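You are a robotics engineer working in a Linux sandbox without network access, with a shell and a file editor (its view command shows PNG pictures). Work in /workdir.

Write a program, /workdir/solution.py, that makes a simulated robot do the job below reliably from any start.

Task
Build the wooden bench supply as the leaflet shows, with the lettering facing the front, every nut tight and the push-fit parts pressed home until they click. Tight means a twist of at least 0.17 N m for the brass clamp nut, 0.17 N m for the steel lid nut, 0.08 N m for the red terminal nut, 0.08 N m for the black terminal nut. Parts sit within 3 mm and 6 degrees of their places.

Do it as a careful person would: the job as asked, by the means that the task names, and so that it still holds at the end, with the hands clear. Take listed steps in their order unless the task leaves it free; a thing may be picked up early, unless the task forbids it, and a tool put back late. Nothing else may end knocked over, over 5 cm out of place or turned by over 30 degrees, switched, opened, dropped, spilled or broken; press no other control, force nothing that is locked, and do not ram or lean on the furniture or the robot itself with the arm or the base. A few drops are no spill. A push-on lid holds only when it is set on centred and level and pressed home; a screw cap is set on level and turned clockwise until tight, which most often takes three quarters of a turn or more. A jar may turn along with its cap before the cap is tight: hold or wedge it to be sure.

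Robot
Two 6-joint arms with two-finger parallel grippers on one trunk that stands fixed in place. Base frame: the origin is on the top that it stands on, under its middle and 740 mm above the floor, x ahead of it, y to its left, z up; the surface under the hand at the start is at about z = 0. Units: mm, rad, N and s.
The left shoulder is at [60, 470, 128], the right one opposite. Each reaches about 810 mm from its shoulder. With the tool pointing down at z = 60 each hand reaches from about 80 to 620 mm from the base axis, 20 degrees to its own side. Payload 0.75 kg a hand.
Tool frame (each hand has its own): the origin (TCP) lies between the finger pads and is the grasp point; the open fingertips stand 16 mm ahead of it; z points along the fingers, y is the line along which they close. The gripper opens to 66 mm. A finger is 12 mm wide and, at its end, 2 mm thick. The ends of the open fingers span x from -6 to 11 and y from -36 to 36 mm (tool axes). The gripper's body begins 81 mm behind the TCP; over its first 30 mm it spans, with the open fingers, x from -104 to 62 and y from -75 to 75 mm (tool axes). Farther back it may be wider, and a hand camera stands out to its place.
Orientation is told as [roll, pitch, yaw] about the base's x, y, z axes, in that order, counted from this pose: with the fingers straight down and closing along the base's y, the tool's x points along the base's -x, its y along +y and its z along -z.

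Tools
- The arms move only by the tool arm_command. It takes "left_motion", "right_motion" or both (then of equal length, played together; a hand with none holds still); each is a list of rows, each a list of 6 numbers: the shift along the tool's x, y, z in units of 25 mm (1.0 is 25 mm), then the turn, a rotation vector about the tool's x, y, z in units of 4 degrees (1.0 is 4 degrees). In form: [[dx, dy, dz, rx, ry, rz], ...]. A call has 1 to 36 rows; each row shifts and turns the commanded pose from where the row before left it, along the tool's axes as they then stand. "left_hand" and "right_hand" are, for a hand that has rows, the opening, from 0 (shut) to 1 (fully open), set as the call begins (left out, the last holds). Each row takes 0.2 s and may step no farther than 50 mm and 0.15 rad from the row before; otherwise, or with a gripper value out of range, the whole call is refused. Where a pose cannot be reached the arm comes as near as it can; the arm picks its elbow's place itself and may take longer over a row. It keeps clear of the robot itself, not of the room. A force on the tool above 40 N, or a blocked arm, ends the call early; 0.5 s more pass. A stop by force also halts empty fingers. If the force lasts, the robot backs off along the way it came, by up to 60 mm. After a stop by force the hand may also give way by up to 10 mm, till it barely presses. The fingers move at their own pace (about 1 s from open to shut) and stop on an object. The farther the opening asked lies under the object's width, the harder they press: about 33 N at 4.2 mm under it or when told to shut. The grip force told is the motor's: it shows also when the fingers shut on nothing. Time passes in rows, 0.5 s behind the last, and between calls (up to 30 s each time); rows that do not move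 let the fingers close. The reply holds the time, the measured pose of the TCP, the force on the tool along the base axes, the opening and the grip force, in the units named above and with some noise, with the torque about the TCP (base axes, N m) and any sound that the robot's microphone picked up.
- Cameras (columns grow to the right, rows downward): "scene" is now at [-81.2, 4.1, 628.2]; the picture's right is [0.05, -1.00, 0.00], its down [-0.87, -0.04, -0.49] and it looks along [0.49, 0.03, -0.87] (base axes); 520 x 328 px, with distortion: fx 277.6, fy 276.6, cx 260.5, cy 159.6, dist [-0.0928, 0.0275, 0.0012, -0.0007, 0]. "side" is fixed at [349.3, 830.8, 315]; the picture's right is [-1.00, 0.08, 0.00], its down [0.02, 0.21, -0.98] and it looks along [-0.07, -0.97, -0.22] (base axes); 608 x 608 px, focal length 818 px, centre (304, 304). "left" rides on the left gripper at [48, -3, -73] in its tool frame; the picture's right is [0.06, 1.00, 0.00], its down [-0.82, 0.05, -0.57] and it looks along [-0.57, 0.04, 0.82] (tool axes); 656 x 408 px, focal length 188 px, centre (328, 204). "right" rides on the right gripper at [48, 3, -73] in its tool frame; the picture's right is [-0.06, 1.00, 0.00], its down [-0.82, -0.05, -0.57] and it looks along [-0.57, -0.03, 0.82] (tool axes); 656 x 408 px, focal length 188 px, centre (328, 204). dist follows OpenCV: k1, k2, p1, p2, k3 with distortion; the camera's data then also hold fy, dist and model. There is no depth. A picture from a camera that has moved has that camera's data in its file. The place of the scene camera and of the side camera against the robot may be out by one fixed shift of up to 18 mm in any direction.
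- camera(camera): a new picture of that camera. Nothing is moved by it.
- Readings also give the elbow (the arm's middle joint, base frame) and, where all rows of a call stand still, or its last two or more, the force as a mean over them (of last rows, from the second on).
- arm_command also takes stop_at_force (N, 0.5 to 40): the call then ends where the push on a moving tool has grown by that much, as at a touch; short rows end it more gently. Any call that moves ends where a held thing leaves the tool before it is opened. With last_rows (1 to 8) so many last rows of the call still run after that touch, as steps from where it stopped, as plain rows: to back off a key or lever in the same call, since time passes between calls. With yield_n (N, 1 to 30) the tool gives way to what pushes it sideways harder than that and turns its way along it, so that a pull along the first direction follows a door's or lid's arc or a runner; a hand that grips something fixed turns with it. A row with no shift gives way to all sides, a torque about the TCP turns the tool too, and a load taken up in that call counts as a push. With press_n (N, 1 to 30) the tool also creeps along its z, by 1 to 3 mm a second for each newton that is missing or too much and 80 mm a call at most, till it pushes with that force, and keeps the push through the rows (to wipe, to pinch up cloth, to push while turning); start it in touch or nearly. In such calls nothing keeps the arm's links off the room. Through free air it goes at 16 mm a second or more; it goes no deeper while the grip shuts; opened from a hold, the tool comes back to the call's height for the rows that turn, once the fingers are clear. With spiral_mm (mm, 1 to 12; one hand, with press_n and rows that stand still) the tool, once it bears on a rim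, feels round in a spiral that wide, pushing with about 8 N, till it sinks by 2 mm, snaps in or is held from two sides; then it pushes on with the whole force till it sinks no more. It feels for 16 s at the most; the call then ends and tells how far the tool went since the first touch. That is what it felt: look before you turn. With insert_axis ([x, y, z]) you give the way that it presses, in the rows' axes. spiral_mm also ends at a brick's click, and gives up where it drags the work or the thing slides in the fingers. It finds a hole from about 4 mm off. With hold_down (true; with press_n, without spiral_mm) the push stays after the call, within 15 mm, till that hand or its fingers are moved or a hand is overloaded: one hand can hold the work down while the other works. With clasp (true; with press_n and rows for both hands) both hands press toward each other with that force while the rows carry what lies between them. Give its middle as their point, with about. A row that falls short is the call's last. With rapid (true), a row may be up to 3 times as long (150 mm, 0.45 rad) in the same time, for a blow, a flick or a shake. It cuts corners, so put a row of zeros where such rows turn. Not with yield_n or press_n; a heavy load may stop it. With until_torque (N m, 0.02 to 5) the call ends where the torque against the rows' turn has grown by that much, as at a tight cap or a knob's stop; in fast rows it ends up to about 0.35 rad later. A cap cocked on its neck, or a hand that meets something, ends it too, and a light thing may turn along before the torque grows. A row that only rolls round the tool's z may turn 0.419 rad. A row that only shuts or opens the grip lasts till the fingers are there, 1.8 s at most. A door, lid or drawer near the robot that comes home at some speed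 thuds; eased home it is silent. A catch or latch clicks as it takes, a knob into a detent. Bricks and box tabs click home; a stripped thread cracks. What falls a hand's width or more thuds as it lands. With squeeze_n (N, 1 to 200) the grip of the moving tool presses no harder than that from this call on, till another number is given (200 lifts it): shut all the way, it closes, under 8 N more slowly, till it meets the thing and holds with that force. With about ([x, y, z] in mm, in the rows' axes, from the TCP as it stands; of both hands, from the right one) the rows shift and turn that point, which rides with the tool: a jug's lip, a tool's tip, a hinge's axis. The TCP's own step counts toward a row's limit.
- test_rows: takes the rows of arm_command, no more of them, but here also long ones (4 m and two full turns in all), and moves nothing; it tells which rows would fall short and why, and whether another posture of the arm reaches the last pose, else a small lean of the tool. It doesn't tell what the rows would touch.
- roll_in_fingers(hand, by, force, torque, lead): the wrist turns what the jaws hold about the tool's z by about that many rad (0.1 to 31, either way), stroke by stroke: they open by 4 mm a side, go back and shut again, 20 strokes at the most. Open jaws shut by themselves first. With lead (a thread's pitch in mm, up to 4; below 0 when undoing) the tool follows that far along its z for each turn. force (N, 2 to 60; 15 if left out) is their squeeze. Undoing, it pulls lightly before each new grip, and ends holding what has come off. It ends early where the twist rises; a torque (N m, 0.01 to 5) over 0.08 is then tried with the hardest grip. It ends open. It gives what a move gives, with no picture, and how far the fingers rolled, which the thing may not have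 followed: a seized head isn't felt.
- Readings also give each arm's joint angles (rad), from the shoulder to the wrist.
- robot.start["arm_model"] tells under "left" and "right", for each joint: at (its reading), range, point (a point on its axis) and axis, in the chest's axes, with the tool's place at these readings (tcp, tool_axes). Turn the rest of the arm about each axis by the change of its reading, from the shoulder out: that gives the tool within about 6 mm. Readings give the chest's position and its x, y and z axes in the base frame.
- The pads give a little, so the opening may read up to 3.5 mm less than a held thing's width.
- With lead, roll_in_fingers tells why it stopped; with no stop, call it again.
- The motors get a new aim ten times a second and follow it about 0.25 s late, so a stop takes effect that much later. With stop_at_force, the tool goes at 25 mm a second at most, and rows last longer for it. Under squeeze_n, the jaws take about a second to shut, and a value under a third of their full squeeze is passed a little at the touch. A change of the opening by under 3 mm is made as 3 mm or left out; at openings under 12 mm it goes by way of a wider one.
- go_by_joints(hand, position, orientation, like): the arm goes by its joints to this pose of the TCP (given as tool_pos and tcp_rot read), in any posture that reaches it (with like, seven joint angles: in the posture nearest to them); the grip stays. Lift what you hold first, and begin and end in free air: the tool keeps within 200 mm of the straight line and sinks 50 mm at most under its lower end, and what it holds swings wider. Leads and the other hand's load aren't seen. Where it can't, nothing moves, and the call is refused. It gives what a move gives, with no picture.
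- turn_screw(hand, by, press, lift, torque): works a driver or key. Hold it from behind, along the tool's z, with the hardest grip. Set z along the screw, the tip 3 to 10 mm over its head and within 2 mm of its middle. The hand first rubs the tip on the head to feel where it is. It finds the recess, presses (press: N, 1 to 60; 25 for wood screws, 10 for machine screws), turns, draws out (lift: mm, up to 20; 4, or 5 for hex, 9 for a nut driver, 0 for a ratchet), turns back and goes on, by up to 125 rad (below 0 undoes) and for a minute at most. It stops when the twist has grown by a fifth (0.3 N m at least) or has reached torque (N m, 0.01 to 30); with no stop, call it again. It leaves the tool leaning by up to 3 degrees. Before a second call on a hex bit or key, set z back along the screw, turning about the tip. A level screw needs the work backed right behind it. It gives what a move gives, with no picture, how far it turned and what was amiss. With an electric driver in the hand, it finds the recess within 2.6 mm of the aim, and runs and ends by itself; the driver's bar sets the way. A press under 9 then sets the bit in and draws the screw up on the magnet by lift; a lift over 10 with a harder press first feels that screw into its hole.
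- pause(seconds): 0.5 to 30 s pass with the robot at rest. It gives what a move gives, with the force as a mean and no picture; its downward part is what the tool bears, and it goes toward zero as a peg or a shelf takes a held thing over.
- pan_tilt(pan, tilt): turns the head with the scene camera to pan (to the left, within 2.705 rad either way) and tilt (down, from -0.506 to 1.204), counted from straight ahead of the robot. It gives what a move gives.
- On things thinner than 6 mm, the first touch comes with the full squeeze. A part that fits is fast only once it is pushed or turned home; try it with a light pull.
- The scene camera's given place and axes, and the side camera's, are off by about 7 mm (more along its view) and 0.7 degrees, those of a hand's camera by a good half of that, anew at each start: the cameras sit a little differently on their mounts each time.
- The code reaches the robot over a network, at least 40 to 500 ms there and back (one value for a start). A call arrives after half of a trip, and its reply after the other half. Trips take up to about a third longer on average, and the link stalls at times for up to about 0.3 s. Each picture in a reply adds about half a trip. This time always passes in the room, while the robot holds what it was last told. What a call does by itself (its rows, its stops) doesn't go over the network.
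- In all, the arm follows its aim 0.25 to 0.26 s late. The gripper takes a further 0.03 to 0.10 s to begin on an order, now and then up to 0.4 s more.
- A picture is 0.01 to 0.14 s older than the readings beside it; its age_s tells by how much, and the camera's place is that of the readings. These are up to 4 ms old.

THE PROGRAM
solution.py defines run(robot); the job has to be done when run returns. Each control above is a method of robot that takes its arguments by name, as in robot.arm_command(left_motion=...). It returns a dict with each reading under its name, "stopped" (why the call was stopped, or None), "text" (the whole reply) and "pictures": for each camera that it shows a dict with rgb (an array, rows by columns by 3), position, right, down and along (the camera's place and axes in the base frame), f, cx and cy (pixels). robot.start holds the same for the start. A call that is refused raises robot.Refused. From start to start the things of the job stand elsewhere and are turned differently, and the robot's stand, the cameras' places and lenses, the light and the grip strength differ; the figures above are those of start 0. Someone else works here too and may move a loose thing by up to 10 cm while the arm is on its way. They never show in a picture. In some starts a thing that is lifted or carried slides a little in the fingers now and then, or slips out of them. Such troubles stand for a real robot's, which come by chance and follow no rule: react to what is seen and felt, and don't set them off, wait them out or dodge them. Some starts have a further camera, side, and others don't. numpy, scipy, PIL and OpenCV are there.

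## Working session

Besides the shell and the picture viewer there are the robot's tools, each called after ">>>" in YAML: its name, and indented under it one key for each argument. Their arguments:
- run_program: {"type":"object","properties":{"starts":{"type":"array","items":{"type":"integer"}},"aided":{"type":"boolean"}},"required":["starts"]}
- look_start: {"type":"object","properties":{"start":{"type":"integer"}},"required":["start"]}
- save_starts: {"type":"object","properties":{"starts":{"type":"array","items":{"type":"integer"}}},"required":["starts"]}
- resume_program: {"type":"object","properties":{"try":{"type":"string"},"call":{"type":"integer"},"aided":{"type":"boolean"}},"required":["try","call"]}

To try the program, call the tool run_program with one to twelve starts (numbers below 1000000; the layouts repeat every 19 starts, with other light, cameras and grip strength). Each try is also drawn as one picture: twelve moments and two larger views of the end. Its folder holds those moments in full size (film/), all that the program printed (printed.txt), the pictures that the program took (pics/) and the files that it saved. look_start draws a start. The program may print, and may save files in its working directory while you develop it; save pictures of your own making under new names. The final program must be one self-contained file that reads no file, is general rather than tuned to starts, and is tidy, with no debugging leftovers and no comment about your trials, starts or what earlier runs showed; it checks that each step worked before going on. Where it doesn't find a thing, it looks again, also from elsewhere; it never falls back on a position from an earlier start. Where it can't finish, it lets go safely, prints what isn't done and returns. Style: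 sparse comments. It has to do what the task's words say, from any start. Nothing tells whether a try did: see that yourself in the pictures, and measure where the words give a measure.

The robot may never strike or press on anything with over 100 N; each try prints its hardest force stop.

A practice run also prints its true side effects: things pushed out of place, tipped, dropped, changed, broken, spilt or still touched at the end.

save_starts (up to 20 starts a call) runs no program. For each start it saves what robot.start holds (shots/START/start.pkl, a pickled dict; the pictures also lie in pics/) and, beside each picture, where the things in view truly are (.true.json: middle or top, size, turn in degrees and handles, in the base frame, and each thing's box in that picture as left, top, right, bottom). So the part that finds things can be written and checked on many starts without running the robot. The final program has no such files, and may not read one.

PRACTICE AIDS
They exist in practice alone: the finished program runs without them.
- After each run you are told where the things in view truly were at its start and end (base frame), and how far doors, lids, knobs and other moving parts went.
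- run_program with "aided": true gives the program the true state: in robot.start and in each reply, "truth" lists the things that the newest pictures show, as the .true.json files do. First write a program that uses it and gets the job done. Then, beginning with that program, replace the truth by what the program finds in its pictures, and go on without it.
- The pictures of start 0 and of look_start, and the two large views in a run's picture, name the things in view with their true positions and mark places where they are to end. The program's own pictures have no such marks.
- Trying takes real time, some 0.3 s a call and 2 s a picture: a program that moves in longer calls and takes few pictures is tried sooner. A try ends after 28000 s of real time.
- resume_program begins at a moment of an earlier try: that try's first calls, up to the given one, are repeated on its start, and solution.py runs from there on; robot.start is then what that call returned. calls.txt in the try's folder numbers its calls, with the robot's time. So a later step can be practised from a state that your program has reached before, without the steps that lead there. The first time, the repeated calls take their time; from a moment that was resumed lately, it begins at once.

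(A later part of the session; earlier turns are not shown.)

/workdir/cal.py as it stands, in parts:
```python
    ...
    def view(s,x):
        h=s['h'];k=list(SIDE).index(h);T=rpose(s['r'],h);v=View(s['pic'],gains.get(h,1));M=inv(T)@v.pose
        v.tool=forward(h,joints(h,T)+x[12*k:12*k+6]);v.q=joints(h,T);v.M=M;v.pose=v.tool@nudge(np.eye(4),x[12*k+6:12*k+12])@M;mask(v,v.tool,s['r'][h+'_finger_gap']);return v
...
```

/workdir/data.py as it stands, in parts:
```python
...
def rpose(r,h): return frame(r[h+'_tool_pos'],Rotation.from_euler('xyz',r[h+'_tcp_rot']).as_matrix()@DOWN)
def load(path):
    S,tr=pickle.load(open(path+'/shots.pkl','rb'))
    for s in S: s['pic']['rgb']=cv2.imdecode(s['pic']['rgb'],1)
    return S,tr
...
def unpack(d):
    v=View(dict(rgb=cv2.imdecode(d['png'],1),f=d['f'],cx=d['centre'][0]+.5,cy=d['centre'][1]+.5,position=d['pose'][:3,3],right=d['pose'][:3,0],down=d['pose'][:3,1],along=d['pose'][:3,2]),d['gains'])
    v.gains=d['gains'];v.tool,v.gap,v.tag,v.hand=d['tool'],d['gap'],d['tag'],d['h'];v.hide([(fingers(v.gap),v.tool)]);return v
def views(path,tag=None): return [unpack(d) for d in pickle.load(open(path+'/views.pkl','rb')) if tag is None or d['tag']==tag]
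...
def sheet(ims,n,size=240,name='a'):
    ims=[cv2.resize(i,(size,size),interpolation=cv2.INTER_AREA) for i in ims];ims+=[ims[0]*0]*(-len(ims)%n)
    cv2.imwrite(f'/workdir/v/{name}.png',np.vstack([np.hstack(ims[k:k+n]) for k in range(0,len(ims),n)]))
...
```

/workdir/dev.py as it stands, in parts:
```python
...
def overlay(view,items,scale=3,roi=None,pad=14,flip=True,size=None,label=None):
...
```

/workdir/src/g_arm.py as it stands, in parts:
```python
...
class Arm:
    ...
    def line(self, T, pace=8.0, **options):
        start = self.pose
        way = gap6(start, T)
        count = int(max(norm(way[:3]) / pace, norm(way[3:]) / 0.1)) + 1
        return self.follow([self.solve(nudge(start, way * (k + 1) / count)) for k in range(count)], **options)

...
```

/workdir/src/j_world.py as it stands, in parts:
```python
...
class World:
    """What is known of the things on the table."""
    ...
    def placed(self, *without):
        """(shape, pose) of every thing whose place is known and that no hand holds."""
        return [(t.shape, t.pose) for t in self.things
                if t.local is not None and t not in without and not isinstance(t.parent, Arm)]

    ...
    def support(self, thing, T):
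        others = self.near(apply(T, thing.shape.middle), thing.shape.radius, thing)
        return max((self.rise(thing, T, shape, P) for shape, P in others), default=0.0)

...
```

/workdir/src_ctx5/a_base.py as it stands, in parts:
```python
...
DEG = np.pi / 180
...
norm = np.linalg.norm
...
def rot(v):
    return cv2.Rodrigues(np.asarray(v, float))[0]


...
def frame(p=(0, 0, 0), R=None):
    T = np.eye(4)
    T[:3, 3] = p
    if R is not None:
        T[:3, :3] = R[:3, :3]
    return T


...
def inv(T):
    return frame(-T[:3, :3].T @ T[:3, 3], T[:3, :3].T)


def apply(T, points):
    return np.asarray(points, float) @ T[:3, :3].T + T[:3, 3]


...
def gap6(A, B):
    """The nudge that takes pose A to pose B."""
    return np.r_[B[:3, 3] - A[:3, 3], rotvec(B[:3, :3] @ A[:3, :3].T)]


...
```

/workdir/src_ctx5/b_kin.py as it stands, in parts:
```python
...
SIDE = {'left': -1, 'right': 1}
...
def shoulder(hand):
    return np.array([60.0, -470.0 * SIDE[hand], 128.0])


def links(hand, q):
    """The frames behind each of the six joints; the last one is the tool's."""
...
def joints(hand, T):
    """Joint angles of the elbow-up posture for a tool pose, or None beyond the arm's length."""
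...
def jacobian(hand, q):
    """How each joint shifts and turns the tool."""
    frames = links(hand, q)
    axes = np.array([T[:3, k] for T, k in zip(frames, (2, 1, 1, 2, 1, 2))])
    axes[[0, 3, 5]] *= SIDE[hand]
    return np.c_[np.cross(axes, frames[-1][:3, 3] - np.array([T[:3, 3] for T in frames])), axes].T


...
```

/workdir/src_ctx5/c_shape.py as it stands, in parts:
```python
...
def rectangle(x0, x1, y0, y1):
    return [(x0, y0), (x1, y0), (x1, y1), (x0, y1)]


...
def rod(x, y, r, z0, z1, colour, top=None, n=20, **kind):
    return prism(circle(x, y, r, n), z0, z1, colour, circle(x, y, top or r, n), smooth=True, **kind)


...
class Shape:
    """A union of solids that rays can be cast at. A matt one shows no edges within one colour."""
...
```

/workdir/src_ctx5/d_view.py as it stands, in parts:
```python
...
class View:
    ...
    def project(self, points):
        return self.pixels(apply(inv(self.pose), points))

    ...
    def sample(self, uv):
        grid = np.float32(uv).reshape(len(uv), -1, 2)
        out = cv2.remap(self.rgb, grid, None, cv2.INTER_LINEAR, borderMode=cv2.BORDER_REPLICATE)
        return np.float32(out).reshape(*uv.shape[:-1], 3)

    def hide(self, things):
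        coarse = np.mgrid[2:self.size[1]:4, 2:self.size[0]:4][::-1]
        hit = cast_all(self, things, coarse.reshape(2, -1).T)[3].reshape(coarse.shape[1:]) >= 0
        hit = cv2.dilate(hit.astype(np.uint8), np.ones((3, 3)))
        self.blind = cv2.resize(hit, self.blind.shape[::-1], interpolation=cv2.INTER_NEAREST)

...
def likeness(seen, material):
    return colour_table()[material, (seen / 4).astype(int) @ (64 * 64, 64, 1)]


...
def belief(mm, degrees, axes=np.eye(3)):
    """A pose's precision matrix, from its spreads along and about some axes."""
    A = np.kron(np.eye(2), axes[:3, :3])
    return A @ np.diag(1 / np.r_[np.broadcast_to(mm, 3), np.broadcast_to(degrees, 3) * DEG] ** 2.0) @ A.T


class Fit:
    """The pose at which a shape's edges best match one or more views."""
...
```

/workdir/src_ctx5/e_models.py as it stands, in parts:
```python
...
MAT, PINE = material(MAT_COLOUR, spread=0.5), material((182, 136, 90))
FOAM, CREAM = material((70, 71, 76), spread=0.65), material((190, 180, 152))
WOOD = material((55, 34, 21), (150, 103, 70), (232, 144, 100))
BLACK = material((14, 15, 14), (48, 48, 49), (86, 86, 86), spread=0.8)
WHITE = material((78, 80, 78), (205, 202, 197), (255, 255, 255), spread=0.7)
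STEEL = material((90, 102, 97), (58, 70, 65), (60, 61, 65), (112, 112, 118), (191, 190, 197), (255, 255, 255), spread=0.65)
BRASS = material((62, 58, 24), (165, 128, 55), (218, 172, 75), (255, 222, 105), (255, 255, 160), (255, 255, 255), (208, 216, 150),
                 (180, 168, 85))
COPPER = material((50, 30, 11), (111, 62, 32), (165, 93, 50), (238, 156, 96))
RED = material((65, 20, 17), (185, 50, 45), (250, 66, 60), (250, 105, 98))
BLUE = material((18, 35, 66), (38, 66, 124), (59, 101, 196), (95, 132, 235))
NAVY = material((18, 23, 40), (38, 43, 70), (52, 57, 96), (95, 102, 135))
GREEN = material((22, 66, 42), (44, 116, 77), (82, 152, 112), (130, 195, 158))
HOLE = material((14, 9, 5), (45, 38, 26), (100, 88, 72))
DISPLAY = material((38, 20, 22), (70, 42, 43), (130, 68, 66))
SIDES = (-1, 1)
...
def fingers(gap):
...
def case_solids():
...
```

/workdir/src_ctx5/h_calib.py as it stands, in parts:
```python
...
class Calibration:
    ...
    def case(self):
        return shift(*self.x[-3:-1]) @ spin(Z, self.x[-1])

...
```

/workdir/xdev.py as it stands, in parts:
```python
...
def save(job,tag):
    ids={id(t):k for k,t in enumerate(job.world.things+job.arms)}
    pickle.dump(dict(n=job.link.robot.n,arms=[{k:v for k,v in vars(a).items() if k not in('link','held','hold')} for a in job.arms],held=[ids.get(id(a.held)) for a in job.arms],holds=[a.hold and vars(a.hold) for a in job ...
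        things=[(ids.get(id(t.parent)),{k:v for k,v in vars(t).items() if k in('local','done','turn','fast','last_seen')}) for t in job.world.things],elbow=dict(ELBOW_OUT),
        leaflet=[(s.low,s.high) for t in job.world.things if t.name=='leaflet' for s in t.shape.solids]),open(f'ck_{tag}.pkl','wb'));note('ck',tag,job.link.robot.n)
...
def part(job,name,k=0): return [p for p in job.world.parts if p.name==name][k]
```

View /workdir/v/a.png

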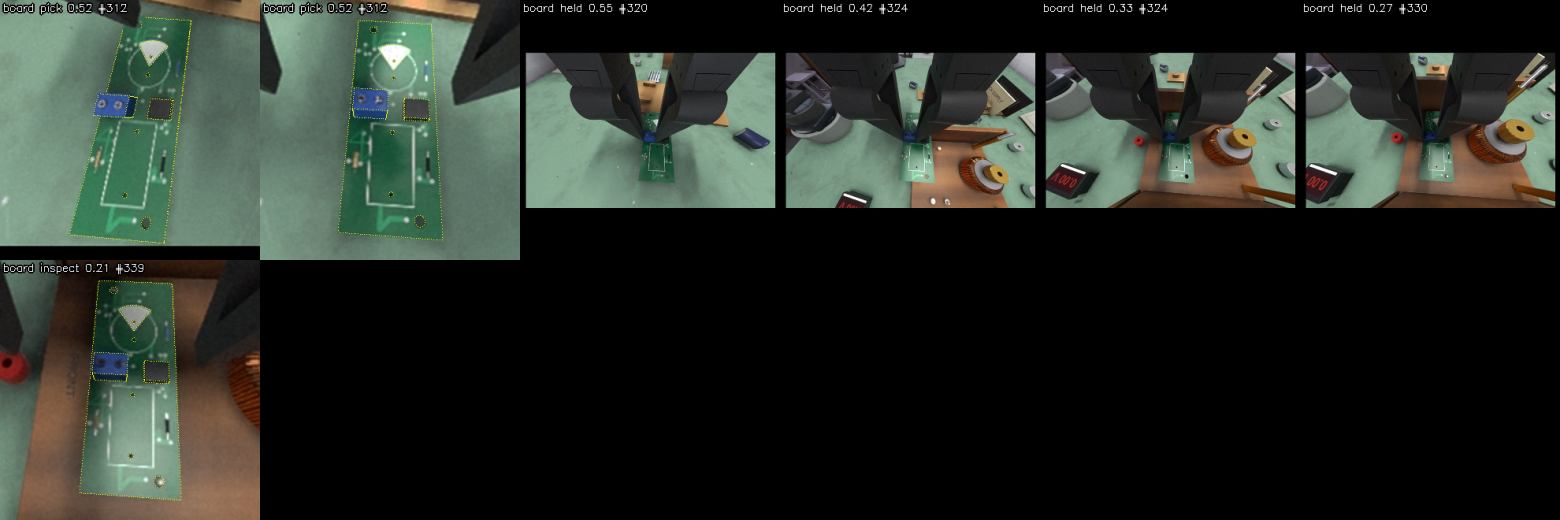

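```bash
cd /workdir && cat > jl.py <<'E'
from data import *
import sys
def joint_log(run,h):
    run=sorted(glob.glob('/workdir/runs/*'+run))[-1];f=open(run+'/rec.pkl','rb');C=None;out=[];q0=None
    while 1:
        try: n,k,arg,r=pickle.load(f)
        except EOFError: break
        T=rpose(r,h);q=joints(h,T)
        if C is None or r['stopped'] and h+'_motion' in arg: C=T;q0=q;a0=q
        elif h+'_motion' in arg:
            for row in arg[h+'_motion']: C=C@frame(np.array(row[:3])*25,rot(np.array(row[3:])*4*DEG))
            a=joints(h,C)
            if a is not None and q is not None and q0 is not None and a0 is not None: out.append((n,len(arg[h+'_motion']),a-a0,q-q0,a-q,q,np.array(r[h+'_ft_force'])))
            q0,a0=q,a
    return out
if __name__=='__main__':
    np.set_printoptions(precision=0,suppress=True,linewidth=200,formatter={'float':lambda x:'%4.0f'%x})
    for n,m,da,dq,lead,q,F in joint_log(sys.argv[1],sys.argv[2]):
        if int(sys.argv[3])<=n<=int(sys.argv[4]): print(n,m,'daim',da*1e3,'dq',dq*1e3,'lead',lead*1e3)
E
python3 jl.py 029_start7 left 136 151; python3 jl.py 029_start8 left 159 200
```

```text
138 1 daim [   0    0    0    0    0    0] dq [ -14   -7    7    6   -1   -4] lead [   0   12  -13    1    7    1]
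139 10 daim [ 695  370  105   18 -686   40] dq [ 694  371  103   -2 -680   56] lead [   2   10  -11   21    1  -15]
141 3 daim [ 143 -122  174  -46  -89  168] dq [ 139  -99  169  -45  -90  158] lead [   5  -13   -6   19    1   -5]
143 1 daim [   0    0    0    0    0    0] dq [  -0   -5    7   -2   -9    3] lead [   5   -8  -13   21   10   -9]
144 4 daim [ -13   56   28   33  -61  -26] dq [  -1   40   23   18  -54   -1] lead [  -7    8   -8   36    4  -34]
145 2 daim [  -3    3    2    9   -6  -16] dq [  -4    9    0   14   -3  -26] lead [  -6    1   -6   31    0  -24]
146 2 daim [  -0  -25   11   -5  -32   10] dq [  -0   -7    5   -2  -34    3] lead [  -7  -16    0   28    2  -17]
147 2 daim [   1   46    0   -2   15    4] dq [  -0   34   -0   -3   11    6] lead [  -6   -4    1   29    6  -19]
148 2 daim [  -1  -33   -0    5    1   -8] dq [  -1  -15   -0    6    4   -2] lead [  -6  -22    1   28    3  -25]
149 2 daim [   0   27    0   -6   -5   -2] dq [  -1    8    2   -7   -4   -2] lead [  -4   -3   -1   29    2  -25]
150 2 daim [  -0  -28   -0    9   -2   -2] dq [   2  -14   -0   -2   -2    5] lead [  -7  -18   -1   40    2  -32]
151 1 daim [   0    0    0    0    0    0] dq [  10  -32    0    8    0    8] lead [ -17   14   -1   32    2  -40]
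159 3 daim [   0  -29   74   27  -74  -29] dq [  -1  -52  113   -6  -99    9] lead [-234 -289  382  482 -223 -913]
160 2 daim [  -0   -5   13   12  -17   -8] dq [   1   -7   17   -3  -21    1] lead [-235 -287  378  496 -219 -922]
161 2 daim [  21   28    3  -20  -12   13] dq [   1   -2   10   -2  -15    4] lead [-214 -257  371  479 -216 -914]
162 2 daim [   2    2    0   -3    3   -3] dq [  -0    8   -2    8   17   -5] lead [-212 -263  373  467 -231 -912]
163 2 daim [ -17  -23   -2   26   -0   -7] dq [   2   -0    6   -7  -18    7] lead [-231 -285  364  501 -213 -926]
164 2 daim [  -3   -4   -1    4   -1  -10] dq [   0   -8   -1   -2   -3   -1] lead [-235 -282  365  506 -212 -935]
165 7 daim [  28   38    4  -35  -23   19] dq [   0    9   -4   -4   -0   -2] lead [-207 -252  373  475 -234 -914]
166 7 daim [   4    6    0   -5   -3    3] dq [   0    1    1   -0   -4    1] lead [-203 -247  373  470 -234 -911]
167 34 daim [   1    2    0   -3   -5    1] dq [   1    6  -10   -4    2   -2] lead [-203 -251  382  471 -241 -908]
168 35 daim [   6    9    1  -13   -7    6] dq [  -1    1   -2    2   -3   -2] lead [-196 -243  385  457 -245 -901]
170 4 daim [ -35  -49   -4   44   28  -25] dq [   0  -12   21   -4    0   -0] lead [-231 -280  359  505 -217 -925]
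171 4 daim [ -24  -56  100   88  -87  -76] dq [   5  -93  150  -14 -148   19] lead [-260 -243  309  607 -155 -1020]
172 2 daim [  21   26    4  -12  -18    2] dq [  -0    2    3    7  -12  -10] lead [-239 -219  310  588 -162 -1008]
173 2 daim [   2    3    0   -6   -6   13] dq [   1   10    5   -1    1    8] lead [-238 -226  305  584 -169 -1004]
174 2 daim [ -20  -26   -3   30   13  -16] dq [   0    0   -7   -1    1    0] lead [-258 -252  309  614 -158 -1020]
175 2 daim [  -2   -2   -0    1   -0   -1] dq [  -0   -5   -2   -0   -2    1] lead [-259 -250  311  615 -156 -1022]
176 7 daim [  28   37    4  -36  -25   19] dq [  -0    8   -2   -4   -4    0] lead [-231 -220  317  584 -177 -1003]
177 6 daim [   4    5    0   -5   -3    3] dq [   0    0   -1   -0    0    0] lead [-227 -215  318  579 -181 -1001]
178 34 daim [   2    2    0   -3   -4    1] dq [   1    5   -8   -2    1   -1] lead [-227 -217  326  577 -187 -998]
179 35 daim [   6    9    0  -11   -6    5] dq [  -1    2   -2    2    0   -2] lead [-220 -210  329  565 -193 -992]
181 4 daim [ -36  -49   -4   46   32  -26] dq [  -0  -15   15   -3   -4    1] lead [-256 -244  309  613 -158 -1018]
182 2 daim [ -15  -19   23   38  -17  -31] dq [  -0  -32   35   -2  -38    2] lead [-271 -232  298  653 -136 -1051]
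183 2 daim [  26   33    4  -41  -19   22] dq [   1    9   13   -3    4    2] lead [-246 -208  288  616 -160 -1031]
184 2 daim [   0    0    0   18   -7   -7] dq [  -0    3   -2    3  -11   -0] lead [-246 -211  291  631 -156 -1037]
185 2 daim [ -16  -21   -2   18   11  -11] dq [   1   -3    3   -3  -10    2] lead [-262 -229  285  651 -136 -1050]
186 2 daim [   0    0   -0   -5    3    3] dq [  -0    1   -4   -2   15   -1] lead [-262 -230  290  648 -148 -1047]
187 6 daim [  27   36    3  -35  -24   19] dq [   0    2    6    1  -12    1] lead [-235 -196  286  612 -161 -1028]
188 6 daim [   1    2    0   -1   -1    1] dq [   0    4   -8    0    6   -1] lead [-234 -198  294  610 -167 -1027]
189 34 daim [   4    6    0   -1   -6    1] dq [  -0    8  -12    1   -5   -0] lead [-230 -200  306  608 -168 -1025]
190 35 daim [   7   11    0   -5   -9    3] dq [  -0    6   -4   -1  -11   -2] lead [-222 -195  311  604 -166 -1020]
192 4 daim [ -32  -45   -3   42   29  -24] dq [   0   -7   11    2    7   -2] lead [-254 -233  297  644 -144 -1042]
193 4 daim [ -32  -71  128  147 -102 -139] dq [  10  -99  162  -34 -181   33] lead [-296 -205  264  825  -65 -1214]
194 2 daim [   1   -7   11   -8    1    2] dq [   1   -7   13    2   -2    2] lead [-296 -205  261  815  -62 -1214]
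195 2 daim [  21   27    3  -14  -12    1] dq [   3   10    2    7   -0   -2] lead [-278 -188  263  795  -73 -1211]
196 2 daim [ -17  -22   -3   20   10   -7] dq [  -0   -0    1    1   -0   -3] lead [-295 -209  259  814  -63 -1215]
197 2 daim [  -1   -2   -0    4   -3   -2] dq [  -0   -5   -1   -0   -3    1] lead [-296 -206  259  819  -63 -1218]
198 2 daim [  17   23    2  -23  -21   12] dq [   0    6   -1   -7    4    2] lead [-279 -189  262  803  -88 -1208]
199 6 daim [  10   14    1  -13  -11    7] dq [  -0   11   -3    0   -3   -0] lead [-269 -186  266  790  -95 -1201]
200 5 daim [   5    7    0   -6   -5    3] dq [   0    7    2   -1   -3   -3] lead [-264 -187  264  785  -98 -1195]
```

```bash
cd /workdir && cat > tq.py <<'E'
from data import *
import sys
def log(run,h):
    f=open(run+'/rec.pkl','rb');out=[];q0=None
    while 1:
        try: n,k,arg,r=pickle.load(f)
        except EOFError: break
        T=rpose(r,h);q=joints(h,T)
        if q is None: continue
        if h+'_motion' in arg and q0 is not None:
            J=jacobian(h,q);tau=-(J[:3].T@np.array(r[h+'_ft_force'])/1000+J[3:].T@np.array(r[h+'_wrist_torque']))
            out.append(dict(n=n,dq=q-q0,q=q,tau=tau,rows=len(arg[h+'_motion']),grip=r[h+'_grip_force'],z=T[2,3],stop=r['stopped'],T=T))
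        q0=q
    return out
if __name__=='__main__':
    from PIL import Image,ImageDraw
    runs=['runs/029_start7','runs/029_start2','runs/029_start8','runs/028_start19','runs/028_start23'];im=Image.new('RGB',(1500,1000),'white');d=ImageDraw.Draw(im)
    cols=['red','blue','green','orange','purple'];lim=[3,6,3,.3,.5,.2]
    for r,run in enumerate(runs):
        for h in SIDE:
            for e in log(run,h):
                if e['grip']>5 or e['stop']: continue
                L=links(h,e['q']);rad=[norm((L[k][:3,3]-shoulder(h))[:2])*np.sign((L[k][:3,3]-shoulder(h))@L[0][:3,0]) for k in(2,4,5)]
                for j in range(6):
                    if abs(e['dq'][j])<.008: continue
                    x=[rad[1],(rad[0]+rad[1]+.5*rad[2])/2,(rad[1]+rad[2])/2-rad[0],rad[1],rad[2]-rad[1]+200,rad[1]][j]
                    px=(j%3)*500+x/600*480;py=(j//3)*500+250-e['tau'][j]/lim[j]*240
                    if e['dq'][j]>0: d.ellipse((px-2,py-2,px+2,py+2),fill=cols[r])
                    else: d.line((px-3,py,px+3,py),fill=cols[r])
    for j in range(6): d.rectangle(((j%3)*500,(j//3)*500,(j%3)*500+499,(j//3)*500+499),outline='black');d.line(((j%3)*500,(j//3)*500+250,(j%3)*500+499,(j//3)*500+250),fill='gray');d.text(((j%3)*500+4,(j//3)*500+4),f'j{j} +-{lim[j]}',fill='black')
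    im.resize((1200,800)).save('v/a.png')
E
python3 tq.py
```

```text
(no output)
```

View /workdir/v/a.png

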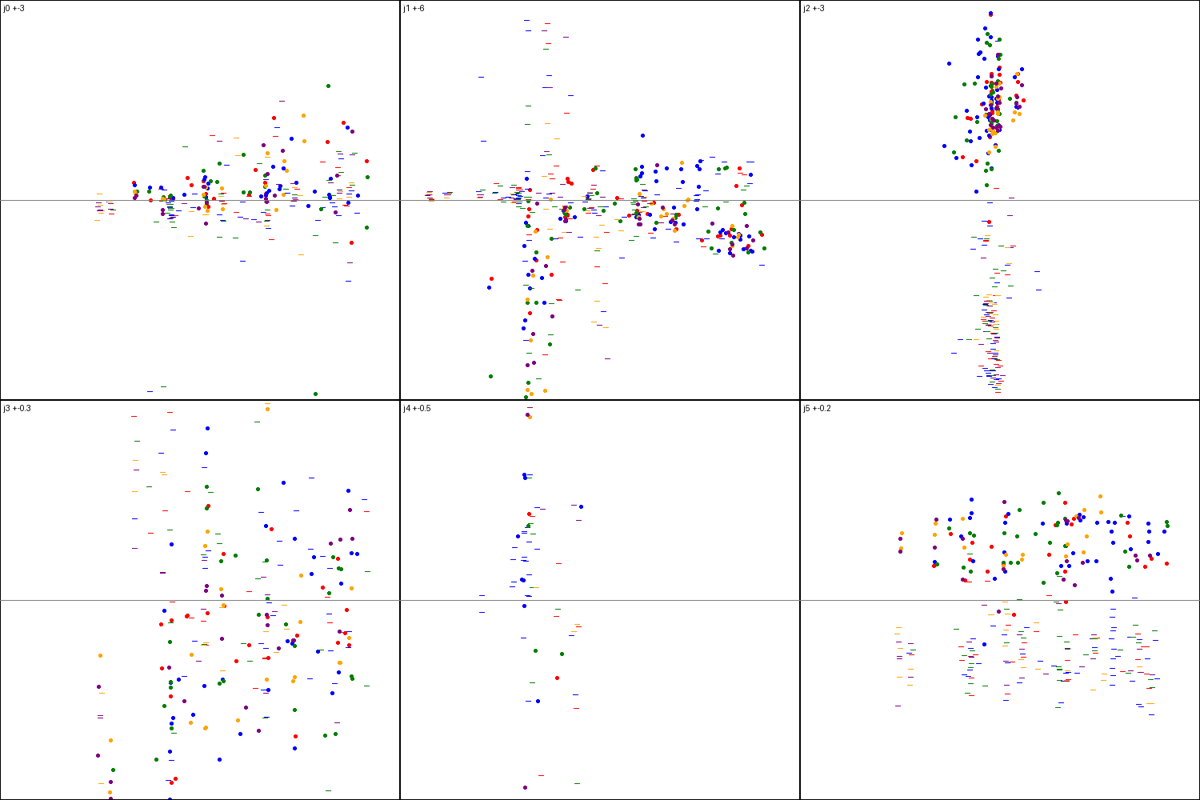

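```bash
cd /workdir && cat > tq2.py <<'E'
from data import *
def log(run,h):
    f=open(run+'/rec.pkl','rb');out=[];q0=None
    while 1:
        try: n,k,arg,r=pickle.load(f)
        except EOFError: break
        T=rpose(r,h);q=joints(h,T)
        if q is None: continue
        if h+'_motion' in arg and q0 is not None and r[h+'_grip_force']<5 and not r['stopped']:
            out.append(dict(n=n,dq=q-q0,q=q,J=jacobian(h,q),F=np.array(r[h+'_ft_force']),M=np.array(r[h+'_wrist_torque']),T=T,h=h,run=run))
        q0=q
    return out
runs=['runs/029_start7','runs/029_start2','runs/029_start8','runs/028_start19','runs/028_start23']
E=[e for r in runs for h in SIDE for e in log(r,h)]
def tau(e,d): return -(e['J'][:3].T@e['F']/1000+e['J'][3:].T@(e['M']+np.cross(-d*e['T'][:3,2]/1000,e['F'])))
if __name__=='__main__':
  for d in(0,100,150,175,200,225,250,300):
    o=[]
    for j in range(6):
        t=np.array([tau(e,d)[j]*np.sign(e['dq'][j]) for e in E if abs(e['dq'][j])>.008]);o.append('%.2f±%.2f'%(t.mean(),t.std()))
    print(d,*o)
E
python3 tq2.py
```

```text
0 0.10±0.41 -0.13±0.71 1.64±0.71 -0.05±0.18 -0.47±1.13 0.06±0.03
100 0.10±0.27 0.37±0.49 1.12±0.40 -0.01±0.10 -0.21±0.56 0.06±0.03
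150 0.10±0.22 0.62±0.44 0.87±0.28 0.01±0.06 -0.08±0.28 0.06±0.03
175 0.10±0.21 0.74±0.44 0.74±0.25 0.01±0.04 -0.01±0.14 0.06±0.03
200 0.10±0.20 0.87±0.46 0.61±0.25 0.02±0.03 0.06±0.05 0.06±0.03
225 0.10±0.21 0.99±0.49 0.48±0.28 0.03±0.04 0.12±0.16 0.06±0.03
250 0.10±0.22 1.12±0.54 0.35±0.33 0.04±0.05 0.19±0.30 0.06±0.03
300 0.10±0.27 1.36±0.65 0.10±0.46 0.06±0.09 0.32±0.58 0.06±0.03
```

```bash
cd /workdir && cat > tq3.py <<'E'
from tq2 import *
from PIL import Image,ImageDraw
im=Image.new('RGB',(1500,500),'white');d=ImageDraw.Draw(im);cols=['red','blue','green','orange','purple'];lim=[1,2.5,1.5]
for e in E:
    h=e['h'];L=links(h,e['q']);rad=[(L[k][:3,3]-shoulder(h))@L[0][:3,0] for k in(2,4,5)];t=tau(e,200)
    for j in range(3):
        if abs(e['dq'][j])<.008: continue
        x=[rad[1],(rad[0]+rad[1])/2+100,rad[1]-rad[0]][j];px=j*500+x/600*480;py=250-t[j]/lim[j]*240;c=cols[runs.index(e['run'])]
        if e['dq'][j]>0: d.ellipse((px-2,py-2,px+2,py+2),fill=c)
        else: d.line((px-3,py,px+3,py),fill=c)
for j in range(3): d.rectangle((j*500,0,j*500+499,499),outline='black');d.line((j*500,250,j*500+499,250),fill='gray');d.text((j*500+4,4),f'j{j} +-{lim[j]}',fill='black')
im.save('v/a.png')
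import jl
np.set_printoptions(precision=0,suppress=True,linewidth=200,formatter={'float':lambda x:'%4.0f'%x})
T={e['n']:tau(e,200) for e in E if e['run']=='runs/029_start7' and e['h']=='left'}
for n,m,da,dq,lead,q,F in jl.joint_log('029_start7','left'):
    if 139<=n<=150: print(n,'daim-dq',(da-dq)*1e3,'dq',dq*1e3,'tau',T[n]*100)
E
python3 tq3.py
```

```text
139 daim-dq [   2   -1    2   20   -6  -16] dq [ 694  371  103   -2 -680   56] tau [   2   89   56   -2  -10   -2]
141 daim-dq [   4  -23    5   -1    1   10] dq [ 139  -99  169  -45  -90  158] tau [  31 -102   44    2   -4    3]
143 daim-dq [   0    5   -7    2    9   -3] dq [  -0   -5    7   -2   -9    3] tau [  10 -107   49    1  -13    3]
144 daim-dq [ -13   16    5   15   -7  -26] dq [  -1   40   23   18  -54   -1] tau [  -8   45   47    1  -11   -0]
145 daim-dq [   1   -7    2   -5   -3   10] dq [  -4    9    0   14   -3  -26] tau [ -17   80   13    4   -3    2]
146 daim-dq [  -0  -18    7   -3    2    7] dq [  -0   -7    5   -2  -34    3] tau [  17 -117   63    5  -13    6]
147 daim-dq [   1   12    0    1    4   -2] dq [  -0   34   -0   -3   11    6] tau [ -43   77   12    3    5    5]
148 daim-dq [  -0  -18    0   -1   -3   -6] dq [  -1  -15   -0    6    4   -2] tau [  -3 -101    1   -3    6   -4]
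149 daim-dq [   1   19   -2    1   -1   -0] dq [  -1    8    2   -7   -4   -2] tau [  32   71   24   -3   -4   -0]
150 daim-dq [  -2  -14    0   11    0   -7] dq [   2  -14   -0   -2   -2    5] tau [ -14 -113   48   11  -10   11]
```

View /workdir/v/a.png

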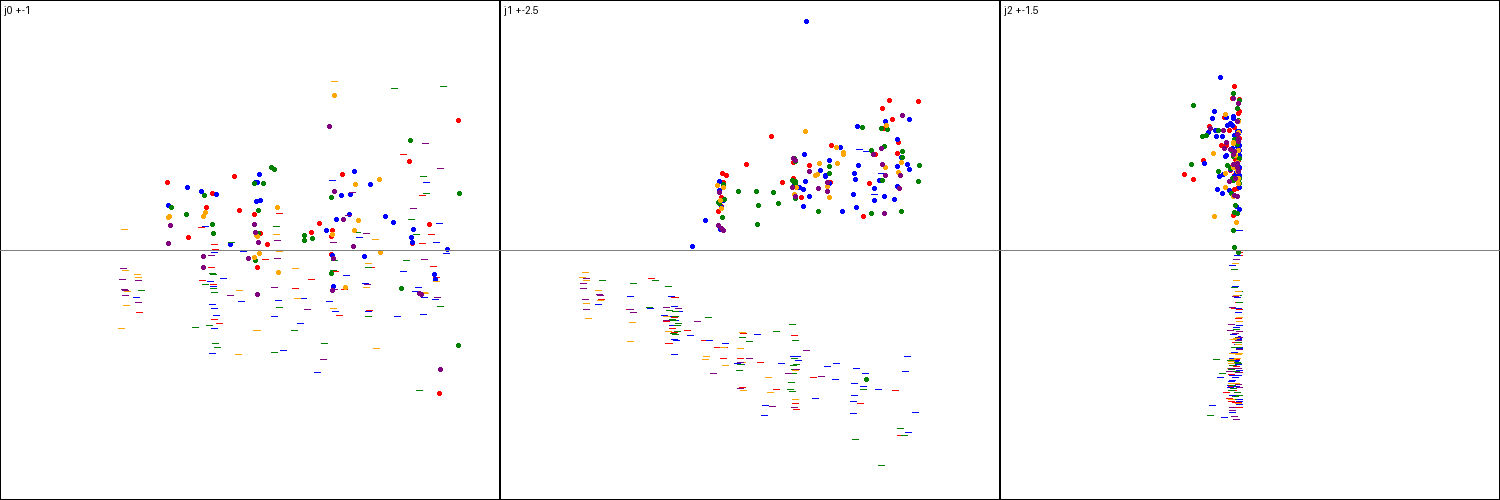

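```bash
cd /workdir && cat > tq4.py <<'E'
from data import *
def log(run,h):
    f=open(run+'/rec.pkl','rb');out=[];q0=None
    while 1:
        try: n,k,arg,r=pickle.load(f)
        except EOFError: break
        T=rpose(r,h);q=joints(h,T)
        if q is None: continue
        J=jacobian(h,q);F=np.array(r[h+'_ft_force']);tau=-(J[:3].T@F/1000+J[3:].T@(np.array(r[h+'_wrist_torque'])+np.cross(-.2*T[:3,2],F)))
        if h+'_motion' in arg and q0 is not None and not r['stopped']:
            C=T0
            for row in arg[h+'_motion']: C=C@frame(np.array(row[:3])*25,rot(np.array(row[3:])*4*DEG))
            a=joints(h,C)
            if a is not None:
                L=links(h,q);rad=[(L[k][:3,3]-shoulder(h))@L[0][:3,0] for k in(2,4,5)]
                out.append(dict(n=n,da=a-q0,dq=q-q0,tau=tau,dtau=tau-tau0,rad=rad,rows=len(arg[h+'_motion']),grip=r[h+'_grip_force'],run=run,h=h,F=F,size=norm(C[:3,3]-T0[:3,3])))
        q0,T0,tau0=q,T,tau
    return out
if __name__=='__main__':
    runs=[r[:-8] for r in sorted(glob.glob('runs/0*/rec.pkl')) if r[5:8]>='019'];E=[]
    for r in runs:
        for h in SIDE:
            l=log(r,h)
            for a,b in zip(l,l[1:]): b['prev']=a['dq'];E.append(b)
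    S=[e for e in E if e['size']<25]
    for j in range(6):
        x=np.array([(e['da']-e['dq'])[j] for e in S]);y=np.array([e['dtau'][j] for e in S]);print(j,len(x),'kp %.0f..%.0f'%(x@y/(x@x),y@y/(x@y)))
    for j in(1,2):
      R=[(sum(e['rad'][:2])/2 if j==1 else e['rad'][1]-e['rad'][0],((e['da']-e['dq'])[j]*np.sign(e['dq'][j]))*1e3,e['run'][-7:]+e['h'][0],e['dtau'][j]*np.sign(e['dq'][j])) for e in E if e['size']<45 and e['rows']<6 and e['dq'][j]*e['prev'][j]<0 and min(abs(e['dq'][j]),abs(e['prev'][j]))>.004 and abs(e['F'][2])<5]
      for tag in sorted({r[2] for r in R}):
        o=[]
        for lo in range(100,460,40):
            v=[r[1] for r in R if r[2]==tag and lo<=r[0]<lo+40];u=[r[3] for r in R if r[2]==tag and lo<=r[0]<lo+40]
            if len(v)>1: o.append('%d: %.0f±%.0f(%d) t%.1f'%(lo,np.mean(v),np.std(v),len(v),np.mean(u)))
        if o: print(j,tag,*o)
E
python3 tq4.py
```

```text
0 1026 kp 28..802
1 1026 kp 115..164
2 1026 kp 29..723
3 1026 kp 5..141
4 1026 kp 0..4353
5 1026 kp 8..20
1 _start2l 300: 25±2(2) t1.4 380: 20±12(5) t1.9
1 _start2r 340: 24±11(9) t2.8 380: 27±1(2) t2.9
1 _start7l 140: 16±3(5) t1.7 180: 15±5(10) t1.7 300: 20±1(2) t2.7 380: 22±12(10) t2.4
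1 _start7r 340: 21±11(14) t2.1 380: 28±3(2) t2.6
1 _start8l 340: 30±10(4) t3.4
1 _start8r 260: 21±2(10) t1.9
2 _start2l 260: -4±3(2) t0.2
2 _start2r 260: 11±15(3) t-0.8
2 _start7l 260: 1±12(15) t0.3
2 _start7r 260: 9±13(3) t0.8
2 _start8l 260: -7±1(3) t-1.0
2 _start8r 260: 0±9(2) t0.8
```

```bash
cd /workdir && cat > t.py <<'E'
from data import *
V=views('runs/027_start7');d=pickle.load(open('runs/027_start7/ck_brass.pkl','rb'));C=d['things'][0][0];S=Shape(case_solids())
ims=[]
for v in V[:3]:
    T=Fit(S,[v],C,belief(3,1),spans=(4,2)).pose
    for k in(-1,1):
        c=apply(T,(46*k,-36,20));u=v.project(c);r=24*v.f/apply(inv(v.pose),c)[2]
        ims.append(overlay(v,[(S,T)],roi=np.r_[u-r,u+r].astype(int),size=380))
sheet(ims,3,380)
E
python3 t.py
```

```text
(no output)
```

View /workdir/v/a.png

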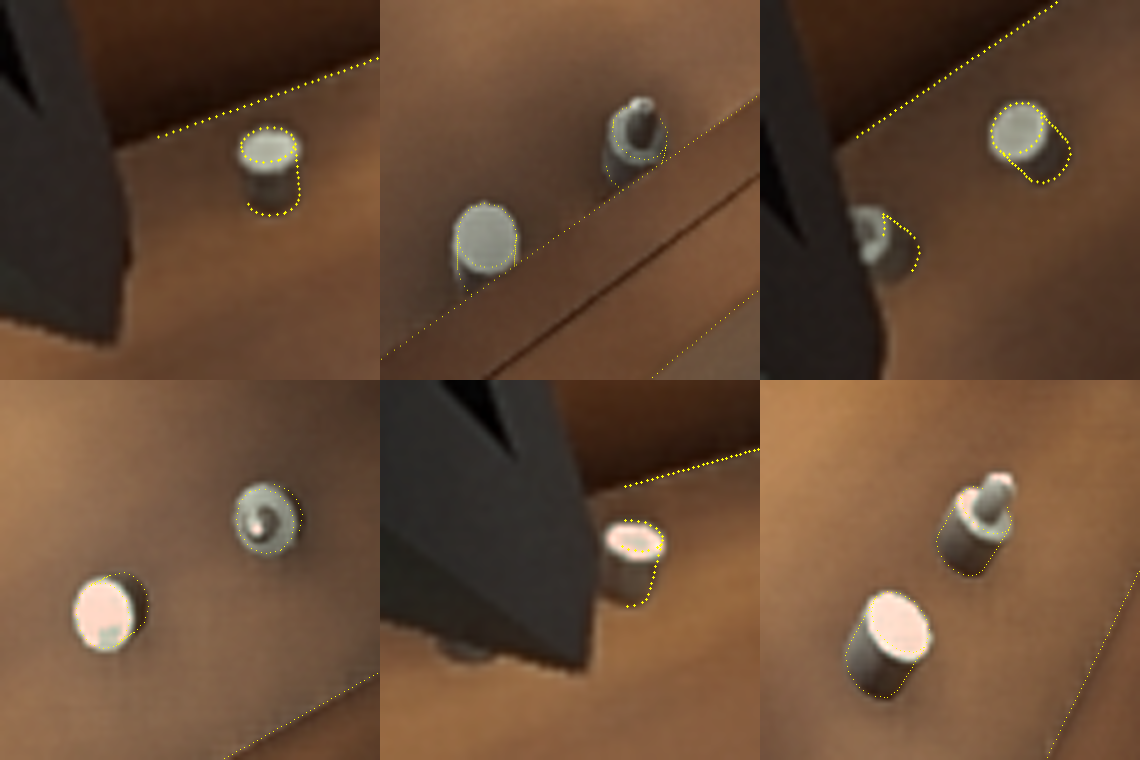

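```bash
cd /workdir && cat >> data.py <<'E'
def kept(run,pat):
    run=sorted(glob.glob('/workdir/runs/*'+run))[-1];out=[]
    for f in sorted(glob.glob(f'{run}/k/*{pat}*')):
        d=pickle.load(open(f,'rb'));d['views']=[unpack(v) for v in d['views']];W=World();d['file']=f.split('/')[-1][:-4]
        for t,T,h in zip(W.things,d['poses'],d['held']):
            t.local=None if h else T
            if h: d['part'],d['pose']=t,T
        d['W']=W;out.append(d)
    return out
def zoom(v,c,mm,items,size=380):
    u=v.project(np.array(c,float));r=mm*v.f/apply(inv(v.pose),c)[2];return overlay(v,items,roi=np.clip(np.r_[u-r,u+r],0,np.r_[v.size,v.size]).astype(int),size=size)
E
cat > t.py <<'E'
from data import *
ims=[]
for d in kept('029_start2','inspect_board')+kept('029_start2','0375')[-1:]:
    v=d['views'][0];W=d['W'];b=W.part('board');pins=Shape([rod(46*k,12*k-36,1.6,21,27,STEEL,n=8) for k in SIDES])
    for k in SIDES: ims.append(zoom(v,apply(b.pose,(46*k,6*k,0)),20,[(b.shape,b.pose),(pins,W.case.pose)]))
    ims.append(zoom(v,apply(b.pose,(0,0,0)),70,[(b.shape,b.pose),(pins,W.case.pose)]))
sheet(ims,3,380)
E
python3 t.py
```

```text
(no output)
```

View /workdir/v/a.png

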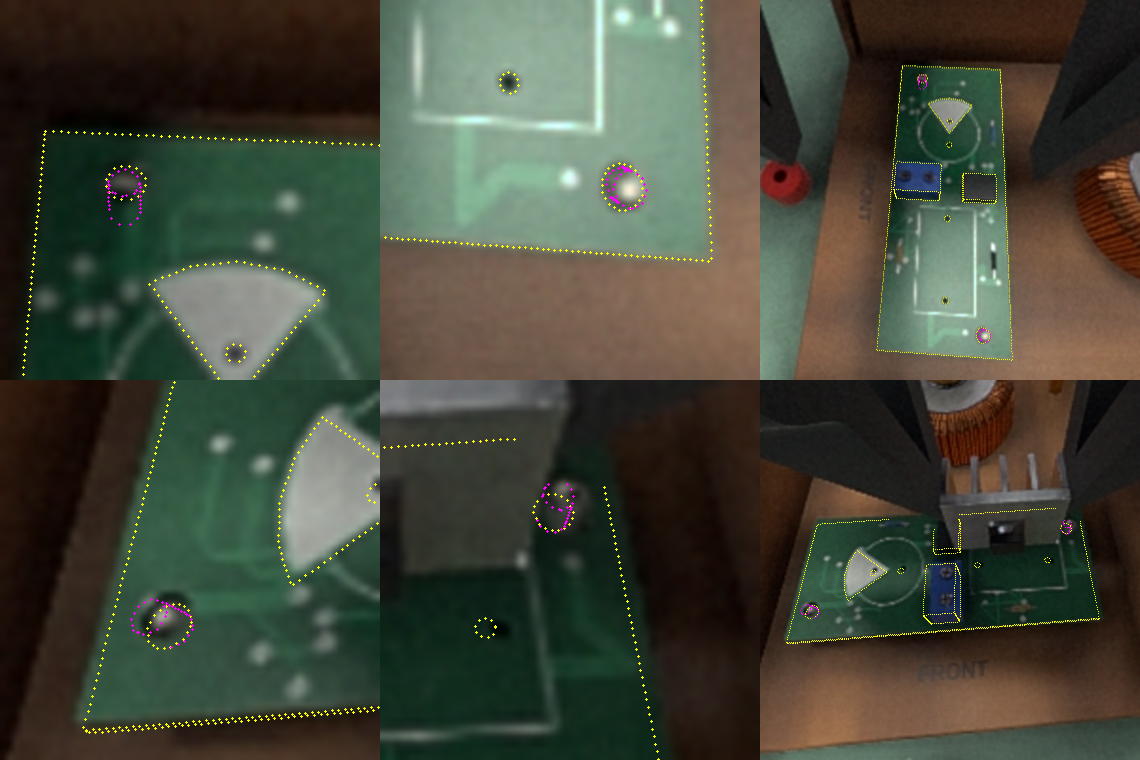

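```bash
cd /workdir && cat >> data.py <<'E'
MN='MAT PINE FOAM CREAM WOOD BLACK WHITE STEEL BRASS COPPER RED BLUE NAVY GREEN HOLE DISPLAY'.split()
def explain(F):
    for o in F.outlines:
        uv=o.view.project(apply(F.pose,o.points));A,B=o.view.sample(uv-1.5*o.across),o.view.sample(uv+1.5*o.across);key=[tuple(sorted(c)) for c in np.where(o.known,o.colours,-1)]
        for k in sorted(set(key)):
            i=np.array([x==k for x in key]);flip=o.colours[i,0]>o.colours[i,1];a=np.where(flip[:,None],B[i],A[i]);b=np.where(flip[:,None],A[i],B[i])
            if i.sum()>8: print('  ',[MN[c] if c>=0 else '?' for c in k],i.sum(),'support %.2f'%o.support[i].mean(),np.median(a,0).round(),'%.2f'%(likeness(a,k[0]).mean()),np.median(b,0).round(),'%.2f'%likeness(b,k[1]).mean())
E
cat > t.py <<'E'
from data import *
for d in kept('029_start2','inspect_board')+kept('029_start2','0375')[-1:]:
    v=d['views'][0];W=d['W'];b=W.part('board')
    if 'pose' in d: v.hide([(fingers(v.gap),v.tool),(d['part'].shape,d['pose'])])
    F=Fit(b.shape,[v],b.pose,belief(2,2),W.placed(b),(6,3,2));print(d['file'],F.score,gap6(b.pose,F.pose)*[1,1,1,57,57,57]);explain(F)
    F=Fit(W.case.shape,[v],W.case.pose,belief(2,2),W.placed(W.case),(6,3,2));print(F.score);explain(F)
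E
python3 t.py
```

```text
0339_inspect_board 0.20987118743629263 [ 0.   -0.01 -0.02  0.13  0.07  0.01]
   ['WOOD', 'GREEN'] 165 support 0.14 [74. 62. 45.] 0.37 [57. 86. 66.] 0.26
   ['BLACK', 'BLACK'] 16 support 0.33 [44. 59. 50.] 0.45 [56. 62. 59.] 0.83
   ['BLACK', 'GREEN'] 29 support 0.34 [38. 46. 42.] 0.92 [55. 81. 66.] 0.41
   ['WHITE', 'GREEN'] 25 support 0.46 [141. 148. 140.] 0.96 [42. 71. 55.] 0.41
   ['BLUE', 'BLUE'] 10 support 0.59 [16. 35. 58.] 0.71 [ 48.  70. 120.] 0.92
   ['BLUE', 'GREEN'] 46 support 0.17 [24. 42. 71.] 0.64 [38. 49. 49.] 0.16
   ['GREEN', 'HOLE'] 25 support 0.13 [ 95. 123. 104.] 0.46 [53. 63. 56.] 0.33
0.46950241675736276
   ['?', 'WOOD'] 276 support 0.62 [114. 134. 114.] 0.04 [80. 68. 50.] 0.67
   ['?', 'BRASS'] 60 support 0.30 [136. 164. 140.] 0.01 [76. 59. 32.] 0.55
   ['WOOD', 'WOOD'] 614 support 0.48 [77. 54. 35.] 0.67 [64. 40. 27.] 0.72
   ['WOOD', 'BLACK'] 19 support 0.11 [82. 58. 43.] 0.96 [77. 28. 10.] 0.00
   ['WOOD', 'BRASS'] 50 support 0.15 [124.  86.  61.] 0.97 [94. 50. 12.] 0.08
   ['BLACK', 'BLACK'] 12 support 0.02 [86. 58. 42.] 0.04 [72. 24.  8.] 0.00
   ['STEEL', 'BRASS'] 14 support 0.06 [114.  94.  60.] 0.08 [83. 54. 18.] 0.50
   ['BRASS', 'BRASS'] 14 support 0.04 [80. 50. 16.] 0.17 [75. 47. 15.] 0.30
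0375_hold_heat_sink 0.1528148569722419 [-0.28 -1.55  2.04  2.82  0.09 -0.25]
   ['WOOD', 'GREEN'] 129 support 0.13 [35. 24. 15.] 0.36 [28. 47. 34.] 0.19
   ['BLACK', 'GREEN'] 9 support 0.15 [ 6. 10. 11.] 0.73 [16. 34. 25.] 0.08
   ['WHITE', 'GREEN'] 30 support 0.42 [150. 160. 150.] 0.93 [46. 73. 58.] 0.40
   ['BLUE', 'BLUE'] 26 support 0.16 [10. 22. 27.] 0.21 [24. 40. 74.] 0.76
   ['BLUE', 'GREEN'] 50 support 0.13 [25. 38. 65.] 0.84 [ 9. 28. 26.] 0.07
   ['GREEN', 'GREEN'] 66 support 0.03 [27. 20. 11.] 0.01 [19. 42. 29.] 0.16
   ['GREEN', 'HOLE'] 18 support 0.10 [30. 50. 38.] 0.22 [ 4. 20. 10.] 0.42
0.5335393093691435
   ['?', 'WOOD'] 335 support 0.77 [ 98. 116.  98.] 0.04 [92. 69. 48.] 0.91
   ['?', 'STEEL'] 28 support 0.66 [128. 152. 132.] 0.02 [108. 110. 109.] 0.97
   ['?', 'BRASS'] 36 support 0.40 [126. 147. 124.] 0.03 [56. 36. 12.] 0.39
   ['WOOD', 'WOOD'] 479 support 0.33 [55. 35. 22.] 0.65 [58. 38. 24.] 0.69
   ['WOOD', 'BLACK'] 11 support 0.12 [76. 53. 36.] 0.98 [65. 24.  7.] 0.00
   ['WOOD', 'BRASS'] 22 support 0.14 [86. 58. 38.] 0.95 [64. 32.  5.] 0.09
   ['BLACK', 'BLACK'] 11 support 0.02 [71. 49. 34.] 0.03 [67. 24.  6.] 0.00
```

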